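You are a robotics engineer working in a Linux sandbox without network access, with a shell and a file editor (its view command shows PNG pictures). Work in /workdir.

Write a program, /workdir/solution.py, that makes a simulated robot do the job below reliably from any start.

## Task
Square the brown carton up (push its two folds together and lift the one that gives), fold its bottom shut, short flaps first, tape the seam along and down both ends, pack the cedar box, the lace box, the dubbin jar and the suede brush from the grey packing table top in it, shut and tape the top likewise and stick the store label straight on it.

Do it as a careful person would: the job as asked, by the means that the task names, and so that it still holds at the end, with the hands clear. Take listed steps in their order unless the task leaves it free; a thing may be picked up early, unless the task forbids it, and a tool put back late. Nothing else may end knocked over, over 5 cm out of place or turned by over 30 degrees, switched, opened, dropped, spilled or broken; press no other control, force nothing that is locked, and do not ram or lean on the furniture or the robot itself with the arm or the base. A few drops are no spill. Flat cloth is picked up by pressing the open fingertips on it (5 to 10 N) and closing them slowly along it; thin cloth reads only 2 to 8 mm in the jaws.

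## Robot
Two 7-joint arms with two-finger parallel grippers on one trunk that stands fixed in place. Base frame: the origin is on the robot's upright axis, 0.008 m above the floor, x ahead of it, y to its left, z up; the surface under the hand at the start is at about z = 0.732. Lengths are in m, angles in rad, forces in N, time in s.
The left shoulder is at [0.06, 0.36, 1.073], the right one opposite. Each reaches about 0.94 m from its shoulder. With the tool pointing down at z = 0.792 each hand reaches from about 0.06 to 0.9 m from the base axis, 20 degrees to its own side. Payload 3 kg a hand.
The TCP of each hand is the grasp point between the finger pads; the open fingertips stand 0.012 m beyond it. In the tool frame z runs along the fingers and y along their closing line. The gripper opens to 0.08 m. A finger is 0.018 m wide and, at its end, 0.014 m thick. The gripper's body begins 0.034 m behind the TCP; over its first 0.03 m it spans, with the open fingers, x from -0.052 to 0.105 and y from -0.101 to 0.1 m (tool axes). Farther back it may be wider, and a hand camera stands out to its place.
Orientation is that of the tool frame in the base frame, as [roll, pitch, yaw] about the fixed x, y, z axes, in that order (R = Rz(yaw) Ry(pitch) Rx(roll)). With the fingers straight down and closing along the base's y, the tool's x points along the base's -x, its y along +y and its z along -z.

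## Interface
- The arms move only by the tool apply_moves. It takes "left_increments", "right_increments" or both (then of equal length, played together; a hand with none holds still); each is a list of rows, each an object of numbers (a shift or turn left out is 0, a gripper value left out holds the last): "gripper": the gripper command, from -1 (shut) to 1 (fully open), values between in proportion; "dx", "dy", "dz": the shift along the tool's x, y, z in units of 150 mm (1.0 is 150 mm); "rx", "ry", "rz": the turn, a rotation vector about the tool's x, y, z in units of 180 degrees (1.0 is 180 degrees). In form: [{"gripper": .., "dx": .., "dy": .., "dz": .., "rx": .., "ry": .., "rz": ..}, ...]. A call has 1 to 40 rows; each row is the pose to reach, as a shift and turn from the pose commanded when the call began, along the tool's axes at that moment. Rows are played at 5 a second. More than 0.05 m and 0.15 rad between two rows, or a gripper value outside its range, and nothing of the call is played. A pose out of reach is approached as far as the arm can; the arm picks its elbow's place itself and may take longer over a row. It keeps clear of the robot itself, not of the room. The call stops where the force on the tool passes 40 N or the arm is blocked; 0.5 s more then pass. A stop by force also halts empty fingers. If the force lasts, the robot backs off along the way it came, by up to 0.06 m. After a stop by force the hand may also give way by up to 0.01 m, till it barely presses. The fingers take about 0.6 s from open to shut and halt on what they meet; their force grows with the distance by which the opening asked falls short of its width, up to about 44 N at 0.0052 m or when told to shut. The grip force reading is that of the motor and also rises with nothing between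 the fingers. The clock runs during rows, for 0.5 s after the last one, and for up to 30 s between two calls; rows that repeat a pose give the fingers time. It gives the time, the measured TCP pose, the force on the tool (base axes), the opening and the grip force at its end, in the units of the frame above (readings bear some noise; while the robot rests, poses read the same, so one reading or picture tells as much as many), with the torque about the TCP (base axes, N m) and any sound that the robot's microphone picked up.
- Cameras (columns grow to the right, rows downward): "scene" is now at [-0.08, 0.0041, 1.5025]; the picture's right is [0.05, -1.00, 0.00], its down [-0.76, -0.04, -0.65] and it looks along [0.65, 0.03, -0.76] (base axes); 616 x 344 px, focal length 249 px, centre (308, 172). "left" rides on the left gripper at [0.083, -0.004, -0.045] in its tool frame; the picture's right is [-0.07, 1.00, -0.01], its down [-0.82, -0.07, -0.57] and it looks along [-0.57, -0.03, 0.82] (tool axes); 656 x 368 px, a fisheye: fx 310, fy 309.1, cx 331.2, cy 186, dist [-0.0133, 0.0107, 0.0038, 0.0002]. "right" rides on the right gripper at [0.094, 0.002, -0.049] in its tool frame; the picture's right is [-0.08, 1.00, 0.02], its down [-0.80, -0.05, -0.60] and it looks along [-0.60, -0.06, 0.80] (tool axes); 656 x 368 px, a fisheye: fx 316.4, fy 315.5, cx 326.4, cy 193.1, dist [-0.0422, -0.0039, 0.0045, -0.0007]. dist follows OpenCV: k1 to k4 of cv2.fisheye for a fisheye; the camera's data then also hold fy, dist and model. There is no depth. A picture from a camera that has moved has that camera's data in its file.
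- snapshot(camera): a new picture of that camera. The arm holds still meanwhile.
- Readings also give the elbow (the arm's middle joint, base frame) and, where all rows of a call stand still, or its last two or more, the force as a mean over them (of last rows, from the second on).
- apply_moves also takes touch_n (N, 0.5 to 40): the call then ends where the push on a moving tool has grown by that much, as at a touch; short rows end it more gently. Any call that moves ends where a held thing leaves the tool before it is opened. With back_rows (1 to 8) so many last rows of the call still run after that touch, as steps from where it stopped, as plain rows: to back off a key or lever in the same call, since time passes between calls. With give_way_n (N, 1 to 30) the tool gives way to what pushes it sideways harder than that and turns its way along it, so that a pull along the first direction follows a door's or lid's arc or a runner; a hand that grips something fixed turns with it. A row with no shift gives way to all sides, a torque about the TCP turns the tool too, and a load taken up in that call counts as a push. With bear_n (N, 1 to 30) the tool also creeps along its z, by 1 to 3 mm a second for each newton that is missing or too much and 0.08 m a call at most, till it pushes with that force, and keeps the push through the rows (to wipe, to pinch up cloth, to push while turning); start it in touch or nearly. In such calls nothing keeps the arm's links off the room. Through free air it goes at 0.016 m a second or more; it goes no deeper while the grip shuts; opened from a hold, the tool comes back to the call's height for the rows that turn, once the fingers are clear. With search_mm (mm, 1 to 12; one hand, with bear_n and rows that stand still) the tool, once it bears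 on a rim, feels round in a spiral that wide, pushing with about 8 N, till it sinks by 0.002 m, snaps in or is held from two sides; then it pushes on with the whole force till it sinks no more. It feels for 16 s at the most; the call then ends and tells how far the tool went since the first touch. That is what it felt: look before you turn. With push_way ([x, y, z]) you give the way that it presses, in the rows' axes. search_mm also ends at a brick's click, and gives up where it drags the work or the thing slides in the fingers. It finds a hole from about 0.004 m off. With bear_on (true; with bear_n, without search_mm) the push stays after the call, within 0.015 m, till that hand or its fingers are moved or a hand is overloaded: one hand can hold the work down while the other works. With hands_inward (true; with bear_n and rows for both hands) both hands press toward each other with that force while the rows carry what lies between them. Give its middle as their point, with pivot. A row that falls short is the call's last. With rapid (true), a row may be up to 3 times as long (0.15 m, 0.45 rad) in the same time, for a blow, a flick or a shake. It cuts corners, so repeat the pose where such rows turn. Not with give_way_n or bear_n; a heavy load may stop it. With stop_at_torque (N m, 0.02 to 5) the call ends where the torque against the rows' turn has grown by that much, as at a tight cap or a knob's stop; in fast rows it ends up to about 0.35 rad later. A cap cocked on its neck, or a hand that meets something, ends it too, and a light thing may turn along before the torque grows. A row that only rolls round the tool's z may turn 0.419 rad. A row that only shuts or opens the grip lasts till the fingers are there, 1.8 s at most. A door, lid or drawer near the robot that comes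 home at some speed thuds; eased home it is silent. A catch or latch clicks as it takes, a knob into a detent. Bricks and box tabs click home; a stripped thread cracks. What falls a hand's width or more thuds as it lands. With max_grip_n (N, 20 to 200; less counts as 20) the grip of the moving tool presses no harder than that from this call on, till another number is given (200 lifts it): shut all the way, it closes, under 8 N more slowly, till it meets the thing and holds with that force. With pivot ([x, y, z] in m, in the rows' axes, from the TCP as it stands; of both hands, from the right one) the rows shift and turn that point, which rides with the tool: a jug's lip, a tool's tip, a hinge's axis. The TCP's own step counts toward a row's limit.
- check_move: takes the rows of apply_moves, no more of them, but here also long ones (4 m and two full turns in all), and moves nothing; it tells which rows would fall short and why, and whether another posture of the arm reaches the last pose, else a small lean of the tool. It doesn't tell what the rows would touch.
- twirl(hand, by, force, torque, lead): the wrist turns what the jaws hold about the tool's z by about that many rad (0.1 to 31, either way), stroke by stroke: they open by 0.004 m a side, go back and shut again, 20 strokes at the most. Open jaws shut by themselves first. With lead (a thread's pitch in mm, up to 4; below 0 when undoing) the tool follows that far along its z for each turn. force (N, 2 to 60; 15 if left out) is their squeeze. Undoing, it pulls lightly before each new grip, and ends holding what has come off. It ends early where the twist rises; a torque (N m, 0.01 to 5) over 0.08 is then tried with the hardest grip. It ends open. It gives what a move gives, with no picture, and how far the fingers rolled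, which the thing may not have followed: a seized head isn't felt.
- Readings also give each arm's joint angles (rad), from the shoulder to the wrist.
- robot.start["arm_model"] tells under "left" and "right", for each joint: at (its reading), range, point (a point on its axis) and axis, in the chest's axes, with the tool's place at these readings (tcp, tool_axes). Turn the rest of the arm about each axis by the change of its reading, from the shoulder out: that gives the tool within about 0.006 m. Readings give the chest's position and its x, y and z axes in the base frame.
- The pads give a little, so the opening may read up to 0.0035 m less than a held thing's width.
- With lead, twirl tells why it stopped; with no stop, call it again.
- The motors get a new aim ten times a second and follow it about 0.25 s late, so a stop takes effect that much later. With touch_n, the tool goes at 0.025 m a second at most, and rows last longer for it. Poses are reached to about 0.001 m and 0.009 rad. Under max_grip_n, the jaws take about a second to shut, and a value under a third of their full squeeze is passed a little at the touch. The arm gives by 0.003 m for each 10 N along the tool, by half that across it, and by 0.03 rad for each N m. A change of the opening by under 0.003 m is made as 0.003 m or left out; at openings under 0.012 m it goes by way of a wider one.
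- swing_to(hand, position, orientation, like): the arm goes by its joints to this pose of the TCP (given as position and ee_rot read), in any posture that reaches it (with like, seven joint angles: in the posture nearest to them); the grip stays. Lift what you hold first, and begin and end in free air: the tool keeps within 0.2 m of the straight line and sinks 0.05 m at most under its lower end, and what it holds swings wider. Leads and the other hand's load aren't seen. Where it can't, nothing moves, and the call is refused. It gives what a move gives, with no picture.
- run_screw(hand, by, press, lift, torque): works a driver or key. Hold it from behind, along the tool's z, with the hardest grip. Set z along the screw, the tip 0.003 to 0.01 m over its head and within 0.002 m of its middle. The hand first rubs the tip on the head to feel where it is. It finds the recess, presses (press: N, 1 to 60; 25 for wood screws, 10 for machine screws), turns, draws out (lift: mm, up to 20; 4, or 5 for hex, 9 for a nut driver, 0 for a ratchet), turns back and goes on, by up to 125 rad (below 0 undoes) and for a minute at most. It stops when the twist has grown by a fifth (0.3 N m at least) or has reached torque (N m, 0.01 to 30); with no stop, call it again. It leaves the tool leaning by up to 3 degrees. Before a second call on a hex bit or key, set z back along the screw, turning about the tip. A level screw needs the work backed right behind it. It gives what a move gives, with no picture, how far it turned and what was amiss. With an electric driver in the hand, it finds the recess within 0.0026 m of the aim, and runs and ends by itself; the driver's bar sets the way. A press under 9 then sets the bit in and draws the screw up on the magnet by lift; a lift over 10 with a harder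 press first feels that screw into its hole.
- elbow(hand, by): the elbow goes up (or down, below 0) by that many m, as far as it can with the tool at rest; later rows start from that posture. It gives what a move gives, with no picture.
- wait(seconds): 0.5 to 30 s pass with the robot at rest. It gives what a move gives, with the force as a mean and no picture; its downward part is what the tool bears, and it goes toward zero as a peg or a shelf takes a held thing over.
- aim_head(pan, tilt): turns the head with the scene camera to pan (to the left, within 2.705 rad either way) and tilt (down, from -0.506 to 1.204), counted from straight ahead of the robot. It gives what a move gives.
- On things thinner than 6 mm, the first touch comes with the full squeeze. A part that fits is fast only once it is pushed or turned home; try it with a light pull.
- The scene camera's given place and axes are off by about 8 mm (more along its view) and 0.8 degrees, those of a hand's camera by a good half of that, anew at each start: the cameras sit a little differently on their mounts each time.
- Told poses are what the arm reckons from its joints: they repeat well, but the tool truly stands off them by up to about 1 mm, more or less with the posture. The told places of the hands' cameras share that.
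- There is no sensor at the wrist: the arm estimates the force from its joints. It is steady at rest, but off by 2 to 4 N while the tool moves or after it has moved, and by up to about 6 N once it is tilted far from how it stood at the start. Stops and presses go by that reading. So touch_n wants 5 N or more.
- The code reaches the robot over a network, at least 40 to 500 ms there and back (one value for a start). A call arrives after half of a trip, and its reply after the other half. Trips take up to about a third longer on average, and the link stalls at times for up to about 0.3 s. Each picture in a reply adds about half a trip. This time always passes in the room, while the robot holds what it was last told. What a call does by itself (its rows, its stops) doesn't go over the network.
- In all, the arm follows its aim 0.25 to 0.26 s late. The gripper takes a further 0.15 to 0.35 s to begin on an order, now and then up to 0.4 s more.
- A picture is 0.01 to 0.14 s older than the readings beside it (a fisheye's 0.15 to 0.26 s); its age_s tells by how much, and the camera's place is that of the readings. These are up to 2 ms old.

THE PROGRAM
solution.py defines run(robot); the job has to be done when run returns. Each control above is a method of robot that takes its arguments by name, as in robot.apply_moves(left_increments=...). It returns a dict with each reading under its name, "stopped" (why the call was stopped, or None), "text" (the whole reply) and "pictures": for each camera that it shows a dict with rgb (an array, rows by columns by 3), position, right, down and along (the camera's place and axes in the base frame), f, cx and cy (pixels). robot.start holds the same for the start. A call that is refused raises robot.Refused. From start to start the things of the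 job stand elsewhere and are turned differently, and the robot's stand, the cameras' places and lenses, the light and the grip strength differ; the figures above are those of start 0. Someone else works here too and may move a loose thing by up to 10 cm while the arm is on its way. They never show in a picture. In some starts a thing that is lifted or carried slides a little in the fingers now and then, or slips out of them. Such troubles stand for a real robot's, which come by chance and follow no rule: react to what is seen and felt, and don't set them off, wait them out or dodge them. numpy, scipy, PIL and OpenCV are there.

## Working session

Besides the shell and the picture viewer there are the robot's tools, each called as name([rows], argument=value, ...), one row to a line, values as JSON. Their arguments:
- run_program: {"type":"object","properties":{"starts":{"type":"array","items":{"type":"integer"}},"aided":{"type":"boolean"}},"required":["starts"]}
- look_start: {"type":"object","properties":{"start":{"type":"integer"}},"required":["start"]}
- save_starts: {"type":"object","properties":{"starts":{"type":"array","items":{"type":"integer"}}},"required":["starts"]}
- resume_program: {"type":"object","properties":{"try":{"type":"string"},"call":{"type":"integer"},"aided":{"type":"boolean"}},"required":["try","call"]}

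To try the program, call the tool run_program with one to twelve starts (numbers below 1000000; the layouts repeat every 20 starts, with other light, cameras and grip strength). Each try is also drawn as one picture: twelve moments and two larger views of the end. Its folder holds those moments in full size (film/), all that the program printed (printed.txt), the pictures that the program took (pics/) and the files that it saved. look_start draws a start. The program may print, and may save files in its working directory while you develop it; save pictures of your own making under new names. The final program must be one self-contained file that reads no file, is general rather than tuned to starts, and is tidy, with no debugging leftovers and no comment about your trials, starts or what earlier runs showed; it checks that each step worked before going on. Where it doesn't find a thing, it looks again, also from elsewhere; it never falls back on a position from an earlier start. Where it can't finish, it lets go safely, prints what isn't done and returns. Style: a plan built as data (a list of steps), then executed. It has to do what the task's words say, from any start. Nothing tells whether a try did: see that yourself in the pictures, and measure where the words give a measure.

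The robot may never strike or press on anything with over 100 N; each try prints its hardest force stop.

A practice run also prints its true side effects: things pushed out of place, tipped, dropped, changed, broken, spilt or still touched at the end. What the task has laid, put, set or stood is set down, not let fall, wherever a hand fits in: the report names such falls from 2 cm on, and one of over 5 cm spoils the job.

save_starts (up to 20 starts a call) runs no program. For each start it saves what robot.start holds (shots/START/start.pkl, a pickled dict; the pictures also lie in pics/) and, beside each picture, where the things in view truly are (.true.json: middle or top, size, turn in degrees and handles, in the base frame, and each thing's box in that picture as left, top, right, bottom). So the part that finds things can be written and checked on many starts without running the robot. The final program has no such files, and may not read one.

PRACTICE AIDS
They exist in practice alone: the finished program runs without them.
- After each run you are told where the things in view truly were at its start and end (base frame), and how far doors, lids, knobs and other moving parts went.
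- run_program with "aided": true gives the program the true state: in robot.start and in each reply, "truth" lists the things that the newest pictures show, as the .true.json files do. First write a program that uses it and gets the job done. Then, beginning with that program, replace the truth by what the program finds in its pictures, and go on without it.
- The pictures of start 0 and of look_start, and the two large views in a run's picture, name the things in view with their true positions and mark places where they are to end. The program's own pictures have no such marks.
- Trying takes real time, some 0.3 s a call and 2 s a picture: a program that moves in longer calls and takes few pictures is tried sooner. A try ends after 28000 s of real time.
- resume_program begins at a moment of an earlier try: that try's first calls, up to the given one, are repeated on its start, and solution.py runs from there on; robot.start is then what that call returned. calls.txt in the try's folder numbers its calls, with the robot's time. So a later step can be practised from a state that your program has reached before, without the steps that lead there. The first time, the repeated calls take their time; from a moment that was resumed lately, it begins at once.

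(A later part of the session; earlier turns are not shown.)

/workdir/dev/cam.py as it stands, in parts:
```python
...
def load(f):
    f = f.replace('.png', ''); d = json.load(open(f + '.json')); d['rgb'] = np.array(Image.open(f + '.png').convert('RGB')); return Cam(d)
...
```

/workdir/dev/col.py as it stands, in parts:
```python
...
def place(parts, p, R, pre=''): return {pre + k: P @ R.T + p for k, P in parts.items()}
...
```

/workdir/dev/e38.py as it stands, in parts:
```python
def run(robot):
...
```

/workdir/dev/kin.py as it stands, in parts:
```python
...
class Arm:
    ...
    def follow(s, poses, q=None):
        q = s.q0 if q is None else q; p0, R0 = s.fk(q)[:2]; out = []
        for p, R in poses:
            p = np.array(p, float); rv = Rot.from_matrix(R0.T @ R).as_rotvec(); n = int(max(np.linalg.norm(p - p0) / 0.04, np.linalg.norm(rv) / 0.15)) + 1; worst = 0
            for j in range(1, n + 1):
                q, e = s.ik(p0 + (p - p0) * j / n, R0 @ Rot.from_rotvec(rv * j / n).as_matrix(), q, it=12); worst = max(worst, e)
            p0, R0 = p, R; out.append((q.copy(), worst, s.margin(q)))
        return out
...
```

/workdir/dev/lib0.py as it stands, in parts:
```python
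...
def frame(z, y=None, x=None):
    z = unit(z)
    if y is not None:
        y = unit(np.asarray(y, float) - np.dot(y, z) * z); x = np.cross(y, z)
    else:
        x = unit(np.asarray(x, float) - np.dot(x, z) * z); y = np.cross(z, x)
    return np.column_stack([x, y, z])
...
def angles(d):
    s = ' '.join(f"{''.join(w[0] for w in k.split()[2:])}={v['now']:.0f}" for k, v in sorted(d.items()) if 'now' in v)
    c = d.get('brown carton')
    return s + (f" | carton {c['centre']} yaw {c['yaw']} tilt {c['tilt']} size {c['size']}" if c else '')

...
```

```bash
mkdir -p /workdir/src; cd /workdir/src
cat > 00_head.py <<'E'
"""Make up the brown carton, pack it, tape it and label it.

The job is the list PLAN at the end of this file; run() carries it out step by step.
Lengths are in metres and angles in degrees, unless a name says otherwise.
"""
import itertools
import re
from collections import namedtuple

import cv2
import numpy as np
from scipy import ndimage
from scipy.spatial.transform import Rotation

X, Y, Z = np.eye(3)
HANDS = ('left', 'right')
SIDE = {'left': 1, 'right': -1}

# The carton: its creases, its flaps and its board.
LONG, SHORT, WALL, FLAP, BOARD = 0.22, 0.15, 0.101, 0.076, 0.0035
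FLAT_LENGTH, TUBE_LENGTH, FLAT_THICKNESS = LONG + SHORT, WALL + 2 * FLAP, 0.012
RIM_ON_FLAPS, RIM_UPRIGHT = 0.176, 0.1025      # height of the upper long flaps' creases

# Length, width and height of the goods.
GOODS = {'suede brush': (0.11, 0.036, 0.032), 'cedar box': (0.1, 0.05, 0.036),
         'lace box': (0.095, 0.04, 0.026), 'dubbin jar': (0.052, 0.052, 0.044)}

# The tape gun, in its own frame: x toward the nose, z along the roll's axle.
GUN_WIDTH, ROLLER_RADIUS = 0.058, 0.0125
GUN_GRIP, GUN_ROLLER = np.array([-0.048, -0.017, 0.004]), np.array([0.141, -0.05, 0.0])

LABEL_LENGTH, LABEL_WIDTH, FEEDER_HEIGHT = 0.09, 0.06, 0.075


class Trouble(Exception):
    """A step did not go as it should."""


class Blocked(Trouble):
    """A move was stopped or fell short."""


class Slipped(Trouble):
    """What the hand held is no longer in it."""


E
cat > 10_geom.py <<'E'
# ---------------------------------------------------------------- geometry

def sin(degrees):
    return np.sin(np.radians(degrees))


def cos(degrees):
    return np.cos(np.radians(degrees))


def unit(v):
    v = np.asarray(v, float)
    return v / np.maximum(np.linalg.norm(v, axis=-1, keepdims=True), 1e-12)


def heading(v):
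    return float(np.degrees(np.arctan2(v[1], v[0])))


def wrap(angle, period=360):
    return (angle + period / 2) % period - period / 2


def rot(axis, degrees):
    return Rotation.from_rotvec(unit(axis) * np.radians(degrees)).as_matrix()


def pointing(fingers, camera):
    """Tool orientation with the fingers along one direction and the camera toward another."""
    z = unit(fingers)
    x = unit(camera - np.dot(camera, z) * z)
    return np.column_stack([x, np.cross(z, x), z])


def leaning(toward, degrees, camera):
    """Tool orientation with the fingers down and tipped toward a level direction."""
    return pointing(toward * sin(degrees) - Z * cos(degrees), camera)


def upright(camera_heading):
    return pointing(-Z, rot(Z, camera_heading) @ X)


class Pose(namedtuple('Pose', 'p R width', defaults=[None])):
    """Place and orientation of a tool, and the opening of its jaws (None leaves them be)."""

    def moved(self, shift):
        return self._replace(p=self.p + shift)

    def jaws(self, width):
        return self._replace(width=width)


class Place:
    """A level frame on the table: e runs along a thing, s to the left of that."""

    def __init__(self, origin, yaw):
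        self.origin, self.yaw = np.array(origin, float), float(yaw)
        self.e = np.array([cos(yaw), sin(yaw), 0.0])
        self.s = np.array([-sin(yaw), cos(yaw), 0.0])
        self.axes = np.array([self.e, self.s, Z])

    def __call__(self, e=0.0, s=0.0, z=0.0):
        return self.origin + e * self.e + s * self.s + z * Z

    def world(self, points):
        return self.origin + np.asarray(points) @ self.axes

    def local(self, points):
        return (np.asarray(points) - self.origin) @ self.axes.T

    def shifted(self, e=0.0, s=0.0, z=0.0, turn=0.0):
        return Place(self(e, s, z), self.yaw + turn)

    def distance(self, other):
        return float(np.linalg.norm((self.origin - other.origin)[:2]))


E
cat > 20_arms.py <<'E'
# ---------------------------------------------------------------- the arms

ROW_LIMIT, JAW_LIMIT = 40, 0.08
WRIST_STOP = {'left': 20, 'right': 55}      # camera heading that a wrist cannot turn through


def tip_and_twist(hand, R):
    """An orientation as the tipping of the fingers and the twist about them (rad)."""
    z = R[:, 2]
    tipping = unit(np.cross(-Z, z)) * np.arccos(np.clip(-z[2], -1, 1))
    twist = heading(Rotation.from_rotvec(-tipping).apply(R[:, 0]))
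    twist = (twist - WRIST_STOP[hand]) % 360 + WRIST_STOP[hand]
    return np.array([tipping[0], tipping[1], np.radians(twist)])


def orientation(angles):
    return Rotation.from_rotvec([angles[0], angles[1], 0]).as_matrix() @ upright(np.degrees(angles[2]))


def angle_between(A, B):
    return Rotation.from_matrix(A.T @ B).magnitude()


class Arms:
    """Moves the hands along poses given in the base frame."""

    def __init__(self, robot):
        self.robot = robot
        self.readings = dict(robot.start)
        self.aim = {hand: self.pose(hand) for hand in HANDS}      # what each hand was last told
        self.holds = dict.fromkeys(HANDS)                         # least width of what it holds

    def pose(self, hand):
        R = Rotation.from_euler('xyz', self.readings[hand + '_ee_rot']).as_matrix()
        return Pose(np.array(self.readings[hand + '_position'], float), R)

    def width(self, hand):
        return float(self.readings[hand + '_gripper_width'])

    def force(self, hand):
        return np.array(self.readings[hand + '_ft_force'], float)

    def call(self, control, **arguments):
        reply = getattr(self.robot, control)(**arguments)
        self.readings.update(reply)
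        return reply

    def rows(self, paths, step, turn):
        """Paths cut into rows of at most that step (m) and turn (rad), in time with each other."""
        rows = {hand: [] for hand in paths}
        last = {hand: np.r_[self.aim[hand].p, tip_and_twist(hand, self.aim[hand].R)] for hand in paths}
        for poses in zip(*paths.values()):
            goal = {hand: np.r_[pose.p, tip_and_twist(hand, pose.R)] for hand, pose in zip(paths, poses)}
            gaps = [goal[hand] - last[hand] for hand in paths]
            count = max(max(np.linalg.norm(d[:3]) / step, (np.hypot(*d[3:5]) + abs(d[5])) / turn) for d in gaps)
            count = max(1, int(np.ceil(count - 1e-6)))
            for hand, pose in zip(paths, poses):
                for v in np.linspace(last[hand], goal[hand], count + 1)[1:]:
                    rows[hand].append(Pose(v[:3], orientation(v[3:]), pose.width))
            last = goal
        return rows

    def increments(self, rows):
        arguments = {}
        for hand, poses in rows.items():
            start, coded = self.aim[hand], []
            for pose in poses:
                shift = start.R.T @ (pose.p - start.p) / 0.15
                turn = Rotation.from_matrix(start.R.T @ pose.R).as_rotvec() / np.pi
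                row = dict(zip(('dx', 'dy', 'dz', 'rx', 'ry', 'rz'), map(float, [*shift, *turn])))
                if pose.width is not None:
                    row['gripper'] = float(np.clip(2 * pose.width / JAW_LIMIT - 1, -1, 1))
                coded.append(row)
            arguments[hand + '_increments'] = coded
        return arguments

    def go(self, paths, step=0.04, turn=0.14, hold=0, **options):
        """Play {hand: poses}. Returns whether a touch that was asked for ended the move."""
        rows = {hand: poses + poses[-1:] * hold for hand, poses in self.rows(paths, step, turn).items()}
        alarms = 0
        while any(rows.values()):
            count = min(len(list(itertools.takewhile(lambda pose: angle_between(self.aim[hand].R, pose.R) < 2.9,
                                                     poses[:ROW_LIMIT]))) for hand, poses in rows.items())
            reply = self.call('apply_moves', **self.increments({h: r[:count] for h, r in rows.items()}), **options)
            reason = reply['stopped'] or ('out of reach' if 'out of reach' in reply['text'] else None)
            for hand, poses in rows.items():
                self.aim[hand] = self.pose(hand) if reason else poses[count - 1].jaws(None)
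            for hand in rows:
                self.check_hold(hand)
            if reason and 'left the tool' in reason and alarms < 3:
                alarms += 1
                row = re.search(r'row (\d+)', reason)
                count = int(row.group(1)) - 1 if row else count
            elif reason and 'touch_n' in options and 'out of reach' not in reason:
                return True
            elif reason:
                raise Blocked(reason)
            rows = {hand: poses[count:] for hand, poses in rows.items()}
        return False

    def move(self, hand, *poses, **options):
        return self.go({hand: poses}, **options)

    def both(self, *pairs, **options):
        """Play (left pose, right pose) pairs."""
        return self.go(dict(zip(HANDS, zip(*pairs))), **options)

    def shift(self, hand, by, width=None, **options):
        return self.move(hand, self.aim[hand].moved(by).jaws(width), **options)

    def can_reach(self, hand, *poses):
        rows = self.rows({hand: poses}, step=1.0, turn=0.8)
        return 'short' not in self.robot.check_move(**self.increments(rows))['text']

    def settle(self, *hands):
        """In free air a hand is where it was told to be."""
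        for hand in hands:
            self.aim[hand] = self.pose(hand)

    def grip(self, hand, least, force=200):
        """Shut on a thing that is at least that wide."""
        self.shift(hand, 0, width=0, hold=4, max_grip_n=force)
        self.holds[hand] = least
        self.check_hold(hand)

    def check_hold(self, hand):
        if self.holds[hand] is not None and self.width(hand) < self.holds[hand]:
            self.holds[hand] = None
            raise Slipped(f'the {hand} hand is empty')

    def release(self, hand, *widths):
        self.holds[hand] = None
        self.move(hand, *[self.aim[hand].jaws(width) for width in widths], hold=2, max_grip_n=200)

    def bear(self, hand, newtons):
        """Press down with that force, and go on pressing while the other hand works."""
        aim = self.aim[hand]
        self.move(hand, aim, hold=5, bear_n=newtons, bear_on=True, push_way=[float(v) for v in aim.R.T @ -Z])
        self.aim[hand] = Pose(self.pose(hand).p - 0.0003 * newtons * Z, aim.R)


E
cat > 30_poses.py <<'E'
# ---------------------------------------------------------------- where the hands go

TIP = 0.011      # from the TCP to the fingertips


def fingertip(point, R, width, edge=0, side=0.0):
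    """The pose that puts the fingertips on a point: edge 1 is their camera side, -1 the other."""
    return Pose(point - R @ [0.009 * edge, side, TIP], R, width)


def at_folds(flat, a, b, tilt_a, tilt_b):
    """Both hands against the folds of the lying carton, which are at a and b (along, up)."""
    return tuple(fingertip(flat(along - FLAT_LENGTH / 2, 0, up), leaning(inward, tilt, -inward), 0, edge=-1)
                 for (along, up), tilt, inward in ((a, tilt_a, flat.e), (b, tilt_b, -flat.e)))


def prising(flat, angle, squeeze, up=0.0):
    """The folds pushed together and the right one lifted, till the walls stand at that angle."""
    return at_folds(flat, (squeeze / 2, up + 0.0022),
                    (LONG + SHORT * cos(angle) - squeeze / 2, up + 0.002 + SHORT * sin(angle)), 7, 12)


def overbending(flat, angle, slope, tilt_a, tilt_b, squeeze, lift):
    """The open carton between the hands, with the line between its folds rising at that slope."""
    diagonal = np.array([LONG + SHORT * cos(angle), SHORT * sin(angle)])
    rocked = max(heading(diagonal) - slope, 0)
    a = np.array([LONG - LONG * cos(rocked), LONG * sin(rocked) + lift + 0.0023])
    b = a + (np.linalg.norm(diagonal) - squeeze) * np.array([cos(slope), sin(slope)])
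    return at_folds(flat, a, b, tilt_a, tilt_b)


def upending(tube, height, angle, lift, width=0):
    """The right hand on the upper bottom flap of the lying tube, which is tipped up by that angle."""
    turn = rot(-tube.e, angle)
    middle = tube(0, 0, TUBE_LENGTH / 2 * sin(angle) + (height / 2 + 0.002) * cos(angle) + lift)
    return Pose(middle + turn @ (-(TUBE_LENGTH / 2 - 0.02) * tube.s + height / 2 * Z),
                turn @ pointing(tube.s, tube.e), width)


def on_flap(crease, inward, angle, radius, off):
    """A point off the outer face of a flap that is folded inward by that angle."""
    return crease + radius * (sin(angle) * inward + cos(angle) * Z) + off * (sin(angle) * Z - cos(angle) * inward)


def on_short_flap(rim, end, tilt, camera, angle, off=0.0, up=0.0):
    inward = -end * rim.e
    R = leaning(inward, tilt, camera)
    bulk = 0.014 * abs((cos(angle) * inward - sin(angle) * Z) @ R[:, 1])
    radius = np.interp(angle, [0, 30, 80], [0.068 - 0.014 * sin(tilt), 0.066 - 0.014 * sin(tilt + 30), 0.043])
    return fingertip(on_flap(rim(end * LONG / 2, 0, up - BOARD), inward, angle, radius, bulk + off), R, 0)


def holding_short_flaps(rim, up):
    return Pose(rim(0, 0.04, up + 0.002), pointing(-Z, rim.s), JAW_LIMIT)


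def on_right_flap(rim, angle, up=0.0):
    tilt = np.interp(angle, [-20, 20, 57, 90], [0, 33, 33, 13])
    R = leaning(rim.s, tilt, -rim.s)
    point = on_flap(rim(0.047, -SHORT / 2, up), rim.s, angle, np.interp(angle, [-25, -10], [FLAP, 0.066]),
                    BOARD + 0.018 * sin(max(0, angle + tilt - 90)))
    return fingertip(point + R[:, 2] * np.interp(angle, [-25, -10], [TIP, 0]), R, JAW_LIMIT, edge=-1)


def on_left_flap(rim, angle, up=0.0, tilt=30):
    R = leaning(rim.e, tilt, -rim.e)
    point = on_flap(rim(-0.085, SHORT / 2, up), -rim.s, angle,
                    np.interp(angle, [-5, 10, 30, 70], [FLAP, 0.066, 0.066, 0.055]), BOARD)
    return fingertip(point + R[:, 2] * np.interp(angle, [-5, 10], [0.013, 0]), R, 0.04, edge=1, side=0.02)


def pressing(face, e, s, up, width=0, tilt=10):
    """The left fingertips on the carton's upper face."""
    return fingertip(face(e, s, up), leaning(-face.s, tilt, face.s), width, edge=1)


def spreading(rim, angle, radius=0.062):
    """Both hands inside the long flaps, which are bent outward by that angle."""
    return tuple(Pose(on_flap(rim(0, side * SHORT / 2), side * rim.s, angle, radius, 0.017),
                      leaning(-side * rim.s, 8, side * rim.s), 0) for side in (1, -1))


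def holding_gun(origin, axes):
    return Pose(origin + axes @ GUN_GRIP, axes @ upright(180))


def taping(face, e, up, pitch):
    """The gun over the seam, nose down by that pitch, with the roller's axle at (e, up)."""
    axes = rot(face.s, pitch) @ np.column_stack([face.e, Z, -face.s])
    return holding_gun(face(e, 0, up) - axes @ GUN_ROLLER, axes)


def clamping(place, angle, below, squeeze, lift):
    """Both hands against the long walls, that far below the taped face, with the carton turned over by that angle."""
    half = (RIM_ON_FLAPS + BOARD) / 2
    turn, tilt = rot(place.s, angle), 13 * (1 - angle / 90)
    middle = place(0, 0, (LONG / 2 + BOARD) * abs(sin(angle)) + half * abs(cos(angle)) + lift)
    edge = -1 if tilt > 0 else 1
    poses = []
    for inward in (-place.s, place.s):
        point = -0.05 * place.e + (half - below - 0.009 * edge) * Z - inward * (SHORT / 2 + BOARD + 0.001 - squeeze)
        poses.append(fingertip(middle + turn @ point, turn @ leaning(inward, 90 - tilt, -Z), JAW_LIMIT, edge))
    return tuple(poses)


def reaching_in(place, roll, tilt, e, s, up, width=None):
    """The left hand in the open carton, with its palm lengthwise between the short walls."""
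    R = rot(place.s, -roll) @ rot(place.e, tilt) @ pointing(-Z, place.s)
    return Pose(place(e + 0.074 * (R[:, 2] @ place.e), s, up), R, width)


def laying_label(face, up, width, back=0.0):
    return Pose(face(-0.0355, -0.066 - back, up + width / 2), rot(face.s, 6) @ pointing(face.s, -face.e), width)


E
cd /workdir/dev; cat > k7.py <<'E'
import sys, glob
src=''.join(open(f).read() for f in sorted(glob.glob('/workdir/src/[0-3]*.py')))
from kin import Arm
exec(src)
A={h:Arm(h) for h in HANDS}
print(A['left'].pt.round(3),A['left'].ax.round(2),A['left'].lim,A['left'].tcp)
import time; t=time.time(); r=A['left'].follow([([0.5,0.1,0.9],upright(90))]); print(r,time.time()-t)
E
python3 k7.py; python3 -c "import numba" ; which gcc cc g++
```

```text
[[ 0.06   0.36   1.073]
 [ 0.06   0.36   1.073]
 [-0.01   0.362  1.382]
 [ 0.07   0.359  1.4  ]
 [ 0.396  0.346  1.18 ]
 [ 0.396  0.346  1.18 ]
 [ 0.484  0.342  1.073]] [[ 0.    0.   -1.  ]
 [ 0.03  1.    0.  ]
 [ 0.22 -0.01 -0.98]
 [ 0.04  1.    0.  ]
 [-0.69  0.03  0.72]
 [ 0.04  1.    0.  ]
 [ 0.   -0.    1.  ]] [[-2.8623  2.8623]
 [-1.7279  1.7279]
 [-2.8623  2.8623]
 [ 0.1047  3.0369]
 [-2.8623  2.8623]
 [-0.576   3.1241]
 [-3.6477  2.0769]] [0.4839 0.3423 0.9734]
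[(array([ 0.3195,  0.1677,  0.2109,  2.3575, -0.06  ,  0.6209, -0.9944]), np.float64(5.53398228039579e-16), 0.6793803448463587)] 0.03090667724609375Traceback (most recent call last):
  File "<string>", line 1, in <module>
    import numba
ModuleNotFoundError: No module named 'numba'
which: no gcc in (/usr/local/sbin:/usr/local/bin:/usr/sbin:/usr/bin:/sbin:/bin)
which: no cc in (/usr/local/sbin:/usr/local/bin:/usr/sbin:/usr/bin:/sbin:/bin)
which: no g++ in (/usr/local/sbin:/usr/local/bin:/usr/sbin:/usr/bin:/sbin:/bin)
```

```bash
cd /workdir/dev; sed -i "s/WRIST_STOP = {'left': 20, 'right': 55} /WRIST_STOP = {'left': -40, 'right': 55}/" ../src/20_arms.py
cat > vk.py <<'E'
"""batched IK following"""
import glob, pickle
exec(''.join(open(f).read() for f in sorted(glob.glob('/workdir/src/[0-3]*.py'))))
np.set_printoptions(precision=3, suppress=True, linewidth=200)
S0 = pickle.load(open('/workdir/shots/0/start.pkl', 'rb'))
class VArm:
    def __init__(s, h):
        m = S0['arm_model'][h]; s.h = h; s.q0 = np.array(m['at']); s.lim = np.array(m['range']); c = np.array(S0['chest position'])
        s.pt = np.array(m['point']) + c; s.ax = unit(m['axis']); s.tcp = np.array(m['tcp']) + c; s.R0 = np.array(m['tool_axes']).T
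        s.K = np.array([[[0, -a[2], a[1]], [a[2], 0, -a[0]], [-a[1], a[0], 0]] for a in s.ax])
    def fk(s, q):
        n = len(q); R = np.tile(np.eye(3), (n, 1, 1)); t = np.zeros((n, 3)); P = []; A = []
        for i in range(7):
            p = R @ s.pt[i] + t; P.append(p); A.append(R @ s.ax[i]); d = (q[:, i] - s.q0[i])[:, None, None]
            R = R @ (np.eye(3) + np.sin(d) * s.K[i] + (1 - np.cos(d)) * (s.K[i] @ s.K[i])); t = p - R @ s.pt[i]
        return R @ s.tcp + t, R @ s.R0, np.stack(P, 1), np.stack(A, 1)
    def ik(s, p, R, q, it=6):
        mid = s.lim.mean(1); half = (s.lim[:, 1] - s.lim[:, 0]) / 2
        for k in range(it + 1):
            pp, RR, P, A = s.fk(q); D = R @ RR.transpose(0, 2, 1)
            e = np.c_[p - pp, 0.1 * np.c_[D[:, 2, 1] - D[:, 1, 2], D[:, 0, 2] - D[:, 2, 0], D[:, 1, 0] - D[:, 0, 1]]]
            if k == it: break
            J = np.concatenate([np.cross(A, pp[:, None] - P), 0.2 * A], 2).transpose(0, 2, 1)
            Ji = J.transpose(0, 2, 1) @ np.linalg.inv(J @ J.transpose(0, 2, 1) + 1e-4 * np.eye(6))
            x = (q - mid) / half; g = -0.2 * x ** 9 * (k < it - 2); g[:, 2] -= 0.02 * q[:, 2] * (k < it - 2)
            dq = (Ji @ e[..., None] + (np.eye(7) - Ji @ J) @ g[..., None])[..., 0]
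            q = np.clip(q + dq * np.minimum(1, 0.3 / (np.abs(dq).max(1, keepdims=True) + 1e-9)), s.lim[:, 0], s.lim[:, 1])
        return q, np.linalg.norm(e, axis=1), P
    def follow(s, paths):
        """paths: [candidate][waypoint] Pose. -> per waypoint: joint margins (n,7), err, wrist distance, q"""
        V = np.array([[np.r_[w.p, tip_and_twist(s.h, w.R)] for w in path] for path in paths]); n = len(V)
        q = np.tile(s.q0, (n, 1)); last = np.tile(np.r_[s.tcp, tip_and_twist(s.h, s.R0)], (n, 1)); out = []
        for j in range(V.shape[1]):
            d = V[:, j] - last; k = int(max(np.linalg.norm(d[:, :3], axis=1).max() / 0.05, np.linalg.norm(d[:, 3:], axis=1).max() / 0.2)) + 1; E = np.zeros(n); M = np.full((n, 7), 9.); W = np.zeros(n)
            for i in range(1, k + 1):
                v = last + d * i / k
                R = (Rotation.from_rotvec(np.c_[v[:, 3:5], 0 * v[:, 0]]) * Rotation.from_rotvec(v[:, 5:6] * Z)).as_matrix() @ upright(0)
                q, e, P = s.ik(v[:, :3], R, q); E = np.maximum(E, e); M = np.minimum(M, np.minimum(q - s.lim[:, 0], s.lim[:, 1] - q)); W = np.maximum(W, np.linalg.norm(P[:, 5] - P[:, 0], axis=1))
            last = V[:, j]; out.append((M, E, W, q))
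        return [np.stack(x, 1) for x in zip(*out)]
ARM = {h: VArm(h) for h in HANDS}
E
cat > k7.py <<'E'
from vk import *
import sys
print(ARM['right'].ax.round(1).tolist())
zt=0.74
def stages(c):
    S={}; rest={h:Pose(np.array([0.48,0.1+0.27*SIDE[h],1.06]),upright(180-90*SIDE[h])) for h in HANDS}
    for nm,H in (('b',RIM_ON_FLAPS),('t',RIM_UPRIGHT)):
        rim=c.shifted(z=H); face=rim.shifted(z=BOARD)
        S['L'+nm+'hold']=('left',[holding_short_flaps(rim,0.1),holding_short_flaps(rim,0),holding_short_flaps(rim,0.13)]+[on_left_flap(rim,a,u) for a,u in((-80,.12),(-80,0),(0,0),(90,0))]+[on_left_flap(rim,90,0,12),on_left_flap(rim,90,0.06,12).moved(0.2*c.s),pressing(face,0.05,0,0)])
        S['R'+nm+'L1']=('right',[on_right_flap(rim,a,u) for a,u in((-80,.12),(-80,0),(0,0),(45,0),(90,0))])
        S['R'+nm+'tape']=('right',[Pose(np.array([0.52,c.origin[1]-0.33,0.97]),upright(170)),taping(face,0.15,0.05,88).moved(-0.15*c.s),taping(face,0.146,-0.055,88),taping(face,0.12,0.012,88),taping(face,0.02,0.012,88),taping(face,-0.11,0.012,40),taping(face,-0.146,-0.05,35)])
    for i,h in enumerate(HANDS):
        S[h[0].upper()+'flip']=(h,[clamping(c,*a)[i] for a in ((0,.025,-.04,.12),(0,.025,-.015,0),(45,.025,0,.015),(90,.025,-.015,0),(90,.088,-.015,0),(135,.088,0,.015),(180,.088,-.015,0),(180,.088,-.04,.1))])
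        S[h[0].upper()+'spr']=(h,[spreading(rim,0,0.16)[i],spreading(rim,0)[i],spreading(rim,105)[i]])
    S['Lshort']=('left',[on_short_flap(rim,1,10,c.s,a,o,u) for a,o,u in((0,.02,.06),(0,.02,0),(119,0,0))])
    S['Rshort']=('right',[on_short_flap(rim,-1,40,-c.s,a,o,u) for a,o,u in((0,.02,.06),(0,.02,0),(119,0,0))])
    S['Lpack']=('left',[reaching_in(c,0,25,0,0.017,0.24),reaching_in(c,0,25,0,0.017,0.06),reaching_in(c,-33,25,0,0.017,0.053),reaching_in(c,-33,15,0,0.008,0.097)])
    S['Rlab']=('right',[laying_label(face,0.1,0,0.1),laying_label(face,0.018,0),laying_label(face,0.02,0,0.04)])
    return {k:(h,[rest[h]]+p) for k,(h,p) in S.items()}
xs=(0.38,0.42,0.46,0.5,0.54,0.58,0.62); ys=(0.35,0.25,0.15,0.05,-0.05,-0.12); ps=(-15,0,15,30,45)
C=[(x,y,p) for p in ps for x in xs for y in ys]
SS=[stages(Place([x,y,zt],p)) for x,y,p in C]; res={}
for k in SS[0]:
    M,E,W,Q=ARM[SS[0][k][0]].follow([S[k][1] for S in SS]); res[k]=(M[:,1:],E[:,1:],W[:,1:],Q[:,1:])
pickle.dump((C,res),open('/tmp/k7.pkl','wb'))
for p in ps:
    print('psi',p,'   y=',ys)
    for x in xs[::-1]:
        row=[]
        for y in ys:
            i=C.index((x,y,p)); bad=[]
            for k,(M,E,W,Q) in res.items():
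                m=M[i].min(0)
                if E[i].max()>0.003 or W[i].max()>0.70: bad.append(k+('!W' if W[i].max()>0.70 else f'!{m.argmin()+1}'))
                elif m.min()<0.08: bad.append(k+f'~{m.argmin()+1}')
            row.append(','.join(bad)[:31].ljust(31) if bad else '.'.ljust(31))
        print(x,'|'.join(row))
E
time python3 k7.py
```

```text
[[0.0, 0.0, 1.0], [-0.5, 0.9, 0.0], [-0.0, -0.0, 1.0], [-0.6, 0.8, -0.0], [0.7, 0.5, -0.6], [-0.6, 0.8, -0.0], [0.0, -0.0, -1.0]]
psi -15    y= (0.35, 0.25, 0.15, 0.05, -0.05, -0.12)
0.62 RbL1!W,Rbtape!W,RtL1!W,Rttape!W|RbL1!W,Rbtape!W,Lthold!6,RtL1!W|Rbtape~5,Lthold!6,Rttape~5,Lsho|Lshort!W                       |Lshort!W,Lpack!W               |Rbtape~4,Lshort!W,Lpack!W      
0.58 RbL1!W,Rbtape!W,RtL1!W,Rttape!W|Rbtape!5,Lthold!4,Rttape!5     |Rbtape!5,Lthold!6,Rttape!5     |Rbtape~5,Lshort!W              |Lshort!W                       |Rbtape!4,Rttape~4,Lshort!W,Lpac
0.54 RbL1!W,Rbtape!W,RtL1!W,Rttape!W|Rbtape!5,Rttape!5              |Rbtape!5,Lthold!6,Rttape!5     |Rbtape!5,Rttape!5              |Rbtape~4,Lthold~7,Lshort!W     |Rbtape!4,Rttape!4,Lshort!W,Lpac
0.5 Lbhold~4,RbL1!W,Rbtape!5,RtL1!W|Lbhold~4,Rbtape!5,Lthold!6,Rtta|Lbhold~4,Rbtape!5,Lthold~6,Rtta|Rbtape!5,Rttape!5              |Rbtape!4,Lthold~7,Rttape~5     |Rbtape!4,Rttape!4,Lshort!W     
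0.46 Lbhold!4,Rbtape!5,Lthold!4,Rtta|Lbhold!4,Rbtape!5,Lthold!4,Rtta|Lbhold!4,Rbtape!5,Lthold!4,Rtta|Lbhold~4,Rbtape!5,Lthold!6,Rtta|Rbtape!4,Lthold!7,Rttape!4,Rfli|Rbtape!4,Lthold~7,Rttape!4,Rfli
0.42 Lbhold!2,Rbtape!5,Lthold!4,Rtta|Lbhold!4,Rbtape!5,Lthold!4,Rtta|Lbhold!4,Rbtape!5,Lthold!4,Rtta|Lbhold!4,Rbtape!5,Lthold!4,Rtta|Rbtape!4,Rttape!4,Rflip!4,Rlab~|Rbtape!2,Lthold!7,Rttape!2,Rfli
0.38 Lbhold!2,Rbtape!5,Lthold!1,Rtta|Lbhold!2,Rbtape!5,Lthold!2,Rtta|Lbhold!2,Rbtape!5,Lthold!2,Rtta|Lbhold!4,Rbtape!5,Lthold!4,Rtta|Lbhold~4,Rbtape!4,Lthold~4,Rtta|Rbtape!2,Lthold!7,Rttape!2,Rfli
psi 0    y= (0.35, 0.25, 0.15, 0.05, -0.05, -0.12)
0.62 RbL1!W,Rbtape!W,Lthold!6,RtL1!W|Lbhold!4,RbL1!W,Rbtape!W,RtL1!W|Rbtape!W,Lthold~7,Rttape!W     |Lthold~7,Lshort!W              |Lshort!W,Lpack!W               |Lshort!W,Lpack!W               
0.58 RbL1!W,Rbtape!W,RtL1!W,Rttape!W|RbL1!W,Rbtape!W,Rttape!W       |.                              |Lthold!7                       |Rbtape~4,Lshort!W              |Rbtape!4,Rttape~4,Lshort!W,Lpac
0.54 Lbhold~4,RbL1!W,Rbtape!W,Lthold|Lbhold~4,Lthold~4,Rttape!W     |Lbhold~4,Lthold~4              |Lthold!7                       |Rbtape!4,Lthold~7,Rttape~4,Lsho|Rbtape!4,Rttape!4,Lshort!W,Lpac
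0.5 Lbhold!4,RbL1!W,Rbtape!W,Lthold|Lbhold!4,Lthold!4              |Lbhold!4,Lthold!4              |Rbtape~4                       |Rbtape!4,Lthold!7,Rttape!4     |Rbtape!2,Lthold~7,Rttape!4,Lsho
0.46 Lbhold!4,Rbtape!W,Lthold!4,Rtta|Lbhold!4,Rbtape~5,Lthold!4,Rtta|Lbhold!4,Lthold!4              |Lbhold!4,Rbtape~4,Lthold!4,Rtta|Rbtape!4,Lthold!7,Rttape!4     |Rbtape!2,Lthold!7,Rttape!2,Rsho
0.42 Lbhold!2,Rbtape!5,Lthold!4,Rtta|Lbhold!2,Rbtape!5,Lthold!2,Rtta|Lbhold!2,Rbtape!5,Lthold!2,Rtta|Lbhold!4,Rbtape!4,Lthold!4,Rtta|Rbtape!2,Lthold!7,Rttape!2     |Rbtape!1,Lthold!7,Rttape!2,Rsho
0.38 Lbhold!2,Rbtape!5,Lthold!1,Rtta|Lbhold!2,Rbtape!5,Lthold!2,Rtta|Lbhold!2,Rbtape!5,Lthold!2,Rtta|Lbhold!4,Rbtape!4,Lthold!4,Rtta|Lbhold~4,Rbtape!2,Lthold~4,Rtta|Rbtape!1,Lthold!7,Rttape!2,Rfli
psi 15    y= (0.35, 0.25, 0.15, 0.05, -0.05, -0.12)
0.62 RbL1!W,Rbtape!W,Lthold!6,RtL1!W|RbL1!W,Rbtape!W,Lthold!7,RtL1!W|Rbtape!W,Lthold!7,Rttape!W     |Rbtape!W,Lthold~7,Rttape!W,Lsho|Rbtape!W,Rttape!W,Lshort!W,Lpac|Rbtape!W,Rttape!W,Lshort!W,Rsho
0.58 RbL1!W,Rbtape!W,Lthold!6,RtL1!W|RbL1!W,Rbtape!W,RtL1!W,Rttape!W|Rbtape!W,Lthold!7,Rttape!W     |Rbtape!W,Lthold!7,Rttape!W     |Rbtape!W,Lthold~7,Rttape!W,Lsho|Rbtape!W,Rttape!W,Lshort!W,Rsho
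0.54 Lbhold!4,RbL1!W,Rbtape!W,Lthold|Lbhold!4,Rbtape!W,Lthold!4,Rtta|Lbhold~4,Rbtape!W,Lthold~4,Rtta|Lthold!7                       |Rbtape~4,Lthold!7,Rshort!6     |Rbtape~4,Lthold~7,Lshort!W,Rsho
0.5 Lbhold!4,RbL1!W,Rbtape!W,Lthold|Lbhold!4,Rbtape!W,Lthold!4,Rtta|Lbhold!4,Lthold!4              |Rbtape~4,Lthold!7              |Rbtape!4,Lthold!7,Rttape~4,Rsho|Rbtape!4,Lthold!7,Rttape~4,Rsho
0.46 Lbhold!4,RbL1!W,Rbtape!W,Lthold|Lbhold!2,Lthold!2              |Lbhold!4,Lthold!4,Lflip~4      |Lbhold~4,Rbtape!4,Lthold~4,Rtta|Lbhold~7,Rbtape!4,Lthold!7,Rtta|Rbtape!4,Lthold!7,Rttape!4,Rsho
0.42 Lbhold!2,Rbtape!W,Lthold!2,Rtta|Lbhold!2,Lthold!2              |Lbhold!4,Lthold!1,Lflip!4      |Lbhold!4,Rbtape!4,Lthold!4,Rtta|Lbhold!7,Rbtape!2,Lthold!7,Rtta|Lbhold~7,Rbtape!4,Lthold!7,Rtta
0.38 Lbhold!2,Rbtape!W,Lthold!2,Rtta|Lbhold!2,Lthold!2,Lflip~4,Lspr!|Lbhold!2,Rbtape~4,Lthold!2,Lfli|Lbhold!4,Rbtape!4,Lthold!4,Rtta|Lbhold~4,Rbtape!2,Lthold!4,Rtta|Lbhold!7,Rbtape!2,Lthold!7,Rtta
psi 30    y= (0.35, 0.25, 0.15, 0.05, -0.05, -0.12)
0.62 RbL1!W,Rbtape!W,Lthold!7,RtL1!W|RbL1!W,Rbtape!W,Lthold!7,RtL1!W|RbL1!W,Rbtape!W,Lthold!7,RtL1!W|Rbtape!W,Lthold!7,Rttape!W,Rfli|Rbtape!W,Lthold~7,Rttape!W,Rfli|Rbtape!W,Rttape!W,Rflip!W,Lshor
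0.58 Lbhold~4,RbL1!W,Rbtape!W,Lthold|RbL1!W,Rbtape!W,Lthold!7,RtL1!W|Rbtape!W,Lthold!7,Rttape!W,Rfli|Rbtape!W,Lthold!7,Rttape!W     |Lbhold~7,Rbtape!W,Lthold!7,Rtta|Rbtape!W,Lthold~7,Rttape!W,Lsho
0.54 Lbhold!4,RbL1!W,Rbtape!W,Lthold|Lbhold!4,RbL1!W,Rbtape!W,Lthold|Lbhold~4,Rbtape!W,Lthold!7,Rtta|Lbhold~7,Rbtape!W,Lthold!7,Rtta|Lbhold~7,Rbtape!W,Lthold!7,Rtta|Lbhold~7,Rbtape!W,Lthold!7,Rtta
0.5 Lbhold!4,RbL1!W,Rbtape!W,Lthold|Lbhold!4,Rbtape!W,Lthold!4,Rtta|Lbhold!4,Rbtape!W,Lthold!4,Rtta|Lbhold!7,Rbtape!W,Lthold!7,Rtta|Lbhold!7,Rbtape!W,Lthold!7,Rtta|Lbhold!7,Rbtape!W,Lthold!7,Rtta
0.46 Lbhold!2,RbL1!W,Rbtape!W,Lthold|Lbhold!2,Rbtape!W,Lthold!2,Rtta|Lbhold!4,Rbtape!W,Lthold!4,Rtta|Lbhold~4,Lthold!4,Lflip!4,Rshor|Lbhold!7,Rbtape~4,Lthold!7,Lfli|Lbhold!7,Lthold!7,Lflip!5,Rshor
0.42 Lbhold!2,RbL1!W,Rbtape!W,Lthold|Lbhold!2,Rbtape!W,Lthold!2,Rtta|Lbhold!4,Lthold!2,Lflip!1,Lspr!|Lbhold!4,Rbtape!4,Lthold!4,Rtta|Lbhold!7,Rbtape!4,Lthold!7,Rtta|Lbhold!7,Rbtape~4,Lthold!7,Rtta
0.38 Lbhold!2,Rbtape!W,Lthold!1,Rtta|Lbhold!2,Lthold!2,Lflip!2,Lspr!|Lbhold!2,Rbtape~4,Lthold!2,Lfli|Lbhold!4,Rbtape!4,Lthold!4,Rtta|Rbtape!4,Lthold!7,Rttape!4,Lfli|Lbhold!7,Rbtape!4,Lthold!7,Rtta
psi 45    y= (0.35, 0.25, 0.15, 0.05, -0.05, -0.12)
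0.62 RbL1!W,Rbtape!W,Lthold!7,RtL1!W|RbL1!W,Rbtape!W,Lthold!7,RtL1!W|Lbhold~7,RbL1!W,Rbtape!W,Lthold|Lbhold!7,RbL1!W,Rbtape!W,Lthold|Lbhold~7,Rbtape!W,Lthold~7,Rtta|Lbhold~7,Rbtape!W,Lthold~7,Rtta
0.58 Lbhold~4,RbL1!W,Rbtape!W,Lthold|Lbhold~4,RbL1!W,Rbtape!W,Lthold|Lbhold~7,RbL1!W,Rbtape!W,Lthold|Lbhold!7,Rbtape!W,Lthold!7,Rtta|Lbhold!7,Rbtape!W,Lthold!7,Rtta|Lbhold!7,Rbtape!W,Lthold!7,Rtta
0.54 Lbhold!4,RbL1!W,Rbtape!W,Lthold|Lbhold!4,RbL1!W,Rbtape!W,Lthold|Lbhold!7,Rbtape!W,Lthold!7,Rtta|Lbhold!7,Rbtape!W,Lthold!7,Rtta|Lbhold!7,Rbtape!W,Lthold!7,Rtta|Lbhold!7,Rbtape!W,Lthold!7,Rtta
0.5 Lbhold!4,RbL1!W,Rbtape!W,Lthold|Lbhold!4,RbL1!W,Rbtape!W,Lthold|Lbhold~4,Rbtape!W,Lthold!4,Rtta|Lbhold!7,Rbtape!W,Lthold!7,Rtta|Lbhold!7,Rbtape!W,Lthold!7,Rtta|Lbhold!7,Rbtape!W,Lthold!7,Rtta
0.46 Lbhold!2,RbL1!W,Rbtape!W,Lthold|Lbhold!4,Rbtape!W,Lthold!2,Rtta|Lbhold!4,Rbtape!W,Lthold!4,Rtta|Rbtape!W,Lthold~7,Rttape!W,Lfli|Lbhold!7,Rbtape!W,Lthold!7,Rtta|Lbhold!7,Rbtape!W,Lthold!7,Rtta
0.42 Lbhold!2,RbL1!W,Rbtape!W,Lthold|Lbhold!2,Rbtape!W,Lthold!1,Rtta|Lbhold!4,Rbtape!W,Lthold!4,Rtta|Rbtape!W,Lthold~4,Rttape!W,Lfli|Lbhold!7,Rbtape!W,Lthold!7,Lfli|Lbhold!7,Lthold!1,Lflip!4,Rshor
0.38 Lbhold!2,RbL1!W,Rbtape!W,Lthold|Lbhold!2,Rbtape!W,Lthold!2,Rtta|Lbhold!4,Rbtape!W,Lthold!2,Rtta|Lbhold~4,Lthold!4,Lflip!1,Lspr!|Lbhold~7,Lthold!7,Lflip!2,Rshor|Lbhold!7,Lthold!1,Lflip!4,Rshor
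real	0m5.575s
user	0m5.554s
sys	0m0.092s
```

```bash
cd /workdir
cat > dev/tr.py <<'E'
# ---- dev helpers
import pickle
np.set_printoptions(precision=4, suppress=True, linewidth=170)
def truth(o):
    t = o.get('truth', [])
    if isinstance(t, dict): t = t.get('things', t)
    return {x['name']: x for x in t}
def allt(a, cams=('scene',)):
    d = {}
    for c in cams: d.update(truth(a.call('snapshot', camera=c)))
    return d
def fl(a, cams=('scene',), part='top flap'):
    d = allt(a, cams); c = d.get('brown carton', {})
    return ' '.join(f"{k.split()[2][0]}={v['now']:.0f}" for k, v in sorted(d.items()) if part in k) + f" {c.get('centre')} {c.get('yaw')} F {a.force('left').round()} {a.force('right').round()}"
E
cat > dev/e39.py <<'E'
def run(robot):
    a = Arms(robot); rim = Place([0.5645, -0.029, 0.737 + 0.1025], -3)
    def LF(side, angle, up=0.0, e=0.047, end=13):
        inward = -side * rim.s; tilt = np.interp(angle, [-20, 20, 57, 90], [0, 33, 33, end]); R = leaning(inward, tilt, -inward)
        point = on_flap(rim(e, side * SHORT / 2, up), inward, angle, np.interp(angle, [-25, -10, 50, 90], [FLAP, 0.066, 0.066, 0.055]), BOARD + 0.018 * sin(max(0, angle + tilt - 90)))
        return fingertip(point + R[:, 2] * np.interp(angle, [-25, -10], [TIP, 0]), R, JAW_LIMIT, edge=-1)
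    print(fl(a))
    a.move('right', *[LF(-1, t) for t in (57, 68, 79, 90)], LF(-1, 90, -0.003), step=0.008, hold=1); print(fl(a))
    a.bear('right', 14); print(fl(a))
    a.move('left', LF(1, -80, 0.12, 0), LF(1, -80, 0.03, 0))
    try:
        for aa in ((-60, -45, -30, -15, 0), (15, 30, 45), (60, 75, 90)):
            a.move('left', *[LF(1, t, 0, 0, 33) for t in aa], step=0.01, hold=1); print(aa[-1], fl(a))
        a.move('left', LF(1, 90, -0.004, 0, 33), hold=5); print(fl(a))
    except Blocked as x: print(x, a.readings['text'][:300])
    a.both(*[(LF(1, t, 0, 0, 33), LF(-1, t)) for t in (75, 60, 45)], step=0.01, hold=2); print('45', fl(a, ('scene', 'left')))
    a.both(*[(LF(1, t, 0, 0, 33), LF(-1, t)) for t in (30, 15, 0)], step=0.01, hold=2); print('0', fl(a, ('scene', 'left')))
    a.both((LF(1, 0, 0.08, 0).moved(0.08 * rim.s), LF(-1, 0, 0.08).moved(-0.08 * rim.s)))
    a.call('wait', seconds=10); print(fl(a, ('scene', 'left')))
E
cat src/[0-3]*.py dev/tr.py dev/e39.py > solution.py
```

```text
(no output)
```

resume_program(try="057_start14", call=305, aided=true)

```text
start 14: the program ran to its end; ended at 538 s after 24 calls; force stops 0; side effects: none; picture: runs/065_start14/film.png
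truly, at the start (base frame, m): brown carton middle [0.674, 0.004, 0.739], turned -76.0 degrees; cedar box middle [0.731, 0.35, 0.755], turned 171.0 degrees; brown carton inside top [0.631, -0.007, 0.815], turned -76.0 degrees; lace box middle [0.765, 0.243, 0.75], turned 123.0 degrees; dubbin jar middle [0.424, 0.099, 0.759], turned -125.0 degrees; suede brush middle [0.583, 0.23, 0.753], turned -171.0 degrees; store label middle [0.383, -0.528, 0.812], turned -118.0 degrees; brown carton back bottom flap middle [0.624, -0.163, 0.748], turned to 0.0 degrees (shut 90.0, open 0.0); red tape gun middle [0.55, -0.37, 0.766], turned -44.0 degrees; brown carton back wall middle [0.71, -0.142, 0.748], turned to 178.0 degrees (shut 90.0, open 0.0); brown carton left bottom flap middle [0.583, 0.017, 0.745], turned to 0.0 degrees (shut 90.0, open 0.0); brown carton left wall middle [0.666, 0.038, 0.745], turned to 2.0 degrees (shut 90.0, open 0.0); brown carton front bottom flap middle [0.588, -0.018, 0.739], turned to 0.0 degrees (shut 90.0, open 0.0); brown carton left top flap middle [0.748, 0.058, 0.745], turned to 0.0 degrees (shut 90.0, open 0.0); brown carton back top flap middle [0.797, -0.12, 0.748], turned to 0.0 degrees (shut 90.0, open 0.0); brown carton front top flap middle [0.76, 0.025, 0.739], turned to 0.0 degrees (shut 90.0, open 0.0)
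truly, at the end (base frame, m): brown carton middle [0.563, -0.109, 0.789], turned 177.0 degrees; dubbin jar middle [0.568, -0.029, 0.799], turned -125.0 degrees; store label middle [0.383, -0.528, 0.812], turned -118.0 degrees; brown carton back top flap middle [0.565, 0.02, 0.869], turned to 41.4 degrees (shut 90.0, open 0.0); brown carton front top flap middle [0.565, -0.08, 0.865], turned to 48.1 degrees (shut 90.0, open 0.0); brown carton back wall middle [0.566, 0.045, 0.789], turned to 92.4 degrees (shut 90.0, open 0.0); brown carton left top flap middle [0.638, -0.037, 0.837], turned to 88.6 degrees (shut 90.0, open 0.0); brown carton right top flap middle [0.491, -0.026, 0.837], turned to 88.4 degrees (shut 90.0, open 0.0); brown carton left wall middle [0.676, -0.038, 0.789], turned to 87.6 degrees (shut 90.0, open 0.0); brown carton right wall middle [0.453, -0.025, 0.789], turned to 87.6 degrees (shut 90.0, open 0.0); red tape gun middle [0.551, -0.369, 0.766], turned -44.0 degrees; leaflet middle [0.961, -0.103, 0.87], turned -89.0 degrees; label feeder middle [0.417, -0.546, 0.774], turned -118.0 degrees; store box lid middle [0.976, 0.293, 0.863], turned -92.0 degrees
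truly, parts that move: brown carton back bottom flap turns from 90 (shut) to 0 (open) degrees: 0 at the start, 0 to 0 on the way, 0 at the end; brown carton back wall turns from 90 (shut) to 0 (open) degrees: 178 at the start, 92.4 to 178 on the way, 92.4 at the end; brown carton left bottom flap turns from 90 (shut) to 0 (open) degrees: 0 at the start, 0 to 89.7 on the way, 89.7 at the end; brown carton left wall turns from 90 (shut) to 0 (open) degrees: 2 at the start, 2 to 87.6 on the way, 87.6 at the end; brown carton front bottom flap turns from 90 (shut) to 0 (open) degrees: 0 at the start, 0 to 90 on the way, 90 at the end; brown carton left top flap turns from 90 (shut) to 0 (open) degrees: 0 at the start, 0 to 90 on the way, 88.6 at the end; brown carton back top flap turns from 90 (shut) to 0 (open) degrees: 0 at the start, -52.6 to 90.1 on the way, 41.4 at the end; brown carton front top flap turns from 90 (shut) to 0 (open) degrees: 0 at the start, 0 to 90.3 on the way, 48.1 at the end
b=-53 f=46 l=89 r=84 [0.564, -0.106, 0.789] 177.0 F [0. 1. 0.] [ 1. -1.  4.]
b=-53 f=90 l=90 r=90 [0.563, -0.108, 0.789] 177.0 F [0. 1. 0.] [-0.  3.  8.]
b=-53 f=90 l=90 r=90 [0.563, -0.108, 0.789] 177.0 F [0. 1. 0.] [-2.  3. 14.]
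0 b=-1 f=90 l=90 r=90 [0.563, -0.108, 0.789] 177.0 F [1. 1. 0.] [-3.  2. 14.]
45 b=44 f=90 l=90 r=90 [0.563, -0.108, 0.789] 177.0 F [-1.  5. -1.] [-3.  2. 14.]
90 b=86 f=90 l=90 r=90 [0.563, -0.108, 0.789] 177.0 F [ 0. -2.  5.] [-2.  2. 14.]
b=90 f=90 l=90 r=90 [0.563, -0.108, 0.789] 177.0 F [ 0. -3.  7.] [-2.  2. 14.]
45 b=44 f=48 l=89 r=88 [0.563, -0.109, 0.789] 177.0 F [-1.  1.  0.] [-0.  1.  1.]
0 b=41 f=48 l=89 r=88 [0.563, -0.109, 0.789] 177.0 F [ 1.  0. -0.] [-1.  1.  1.]
b=41 f=48 l=89 r=88 [0.563, -0.109, 0.789] 177.0 F [ 1. -0. -0.] [-1. -0.  1.]
```

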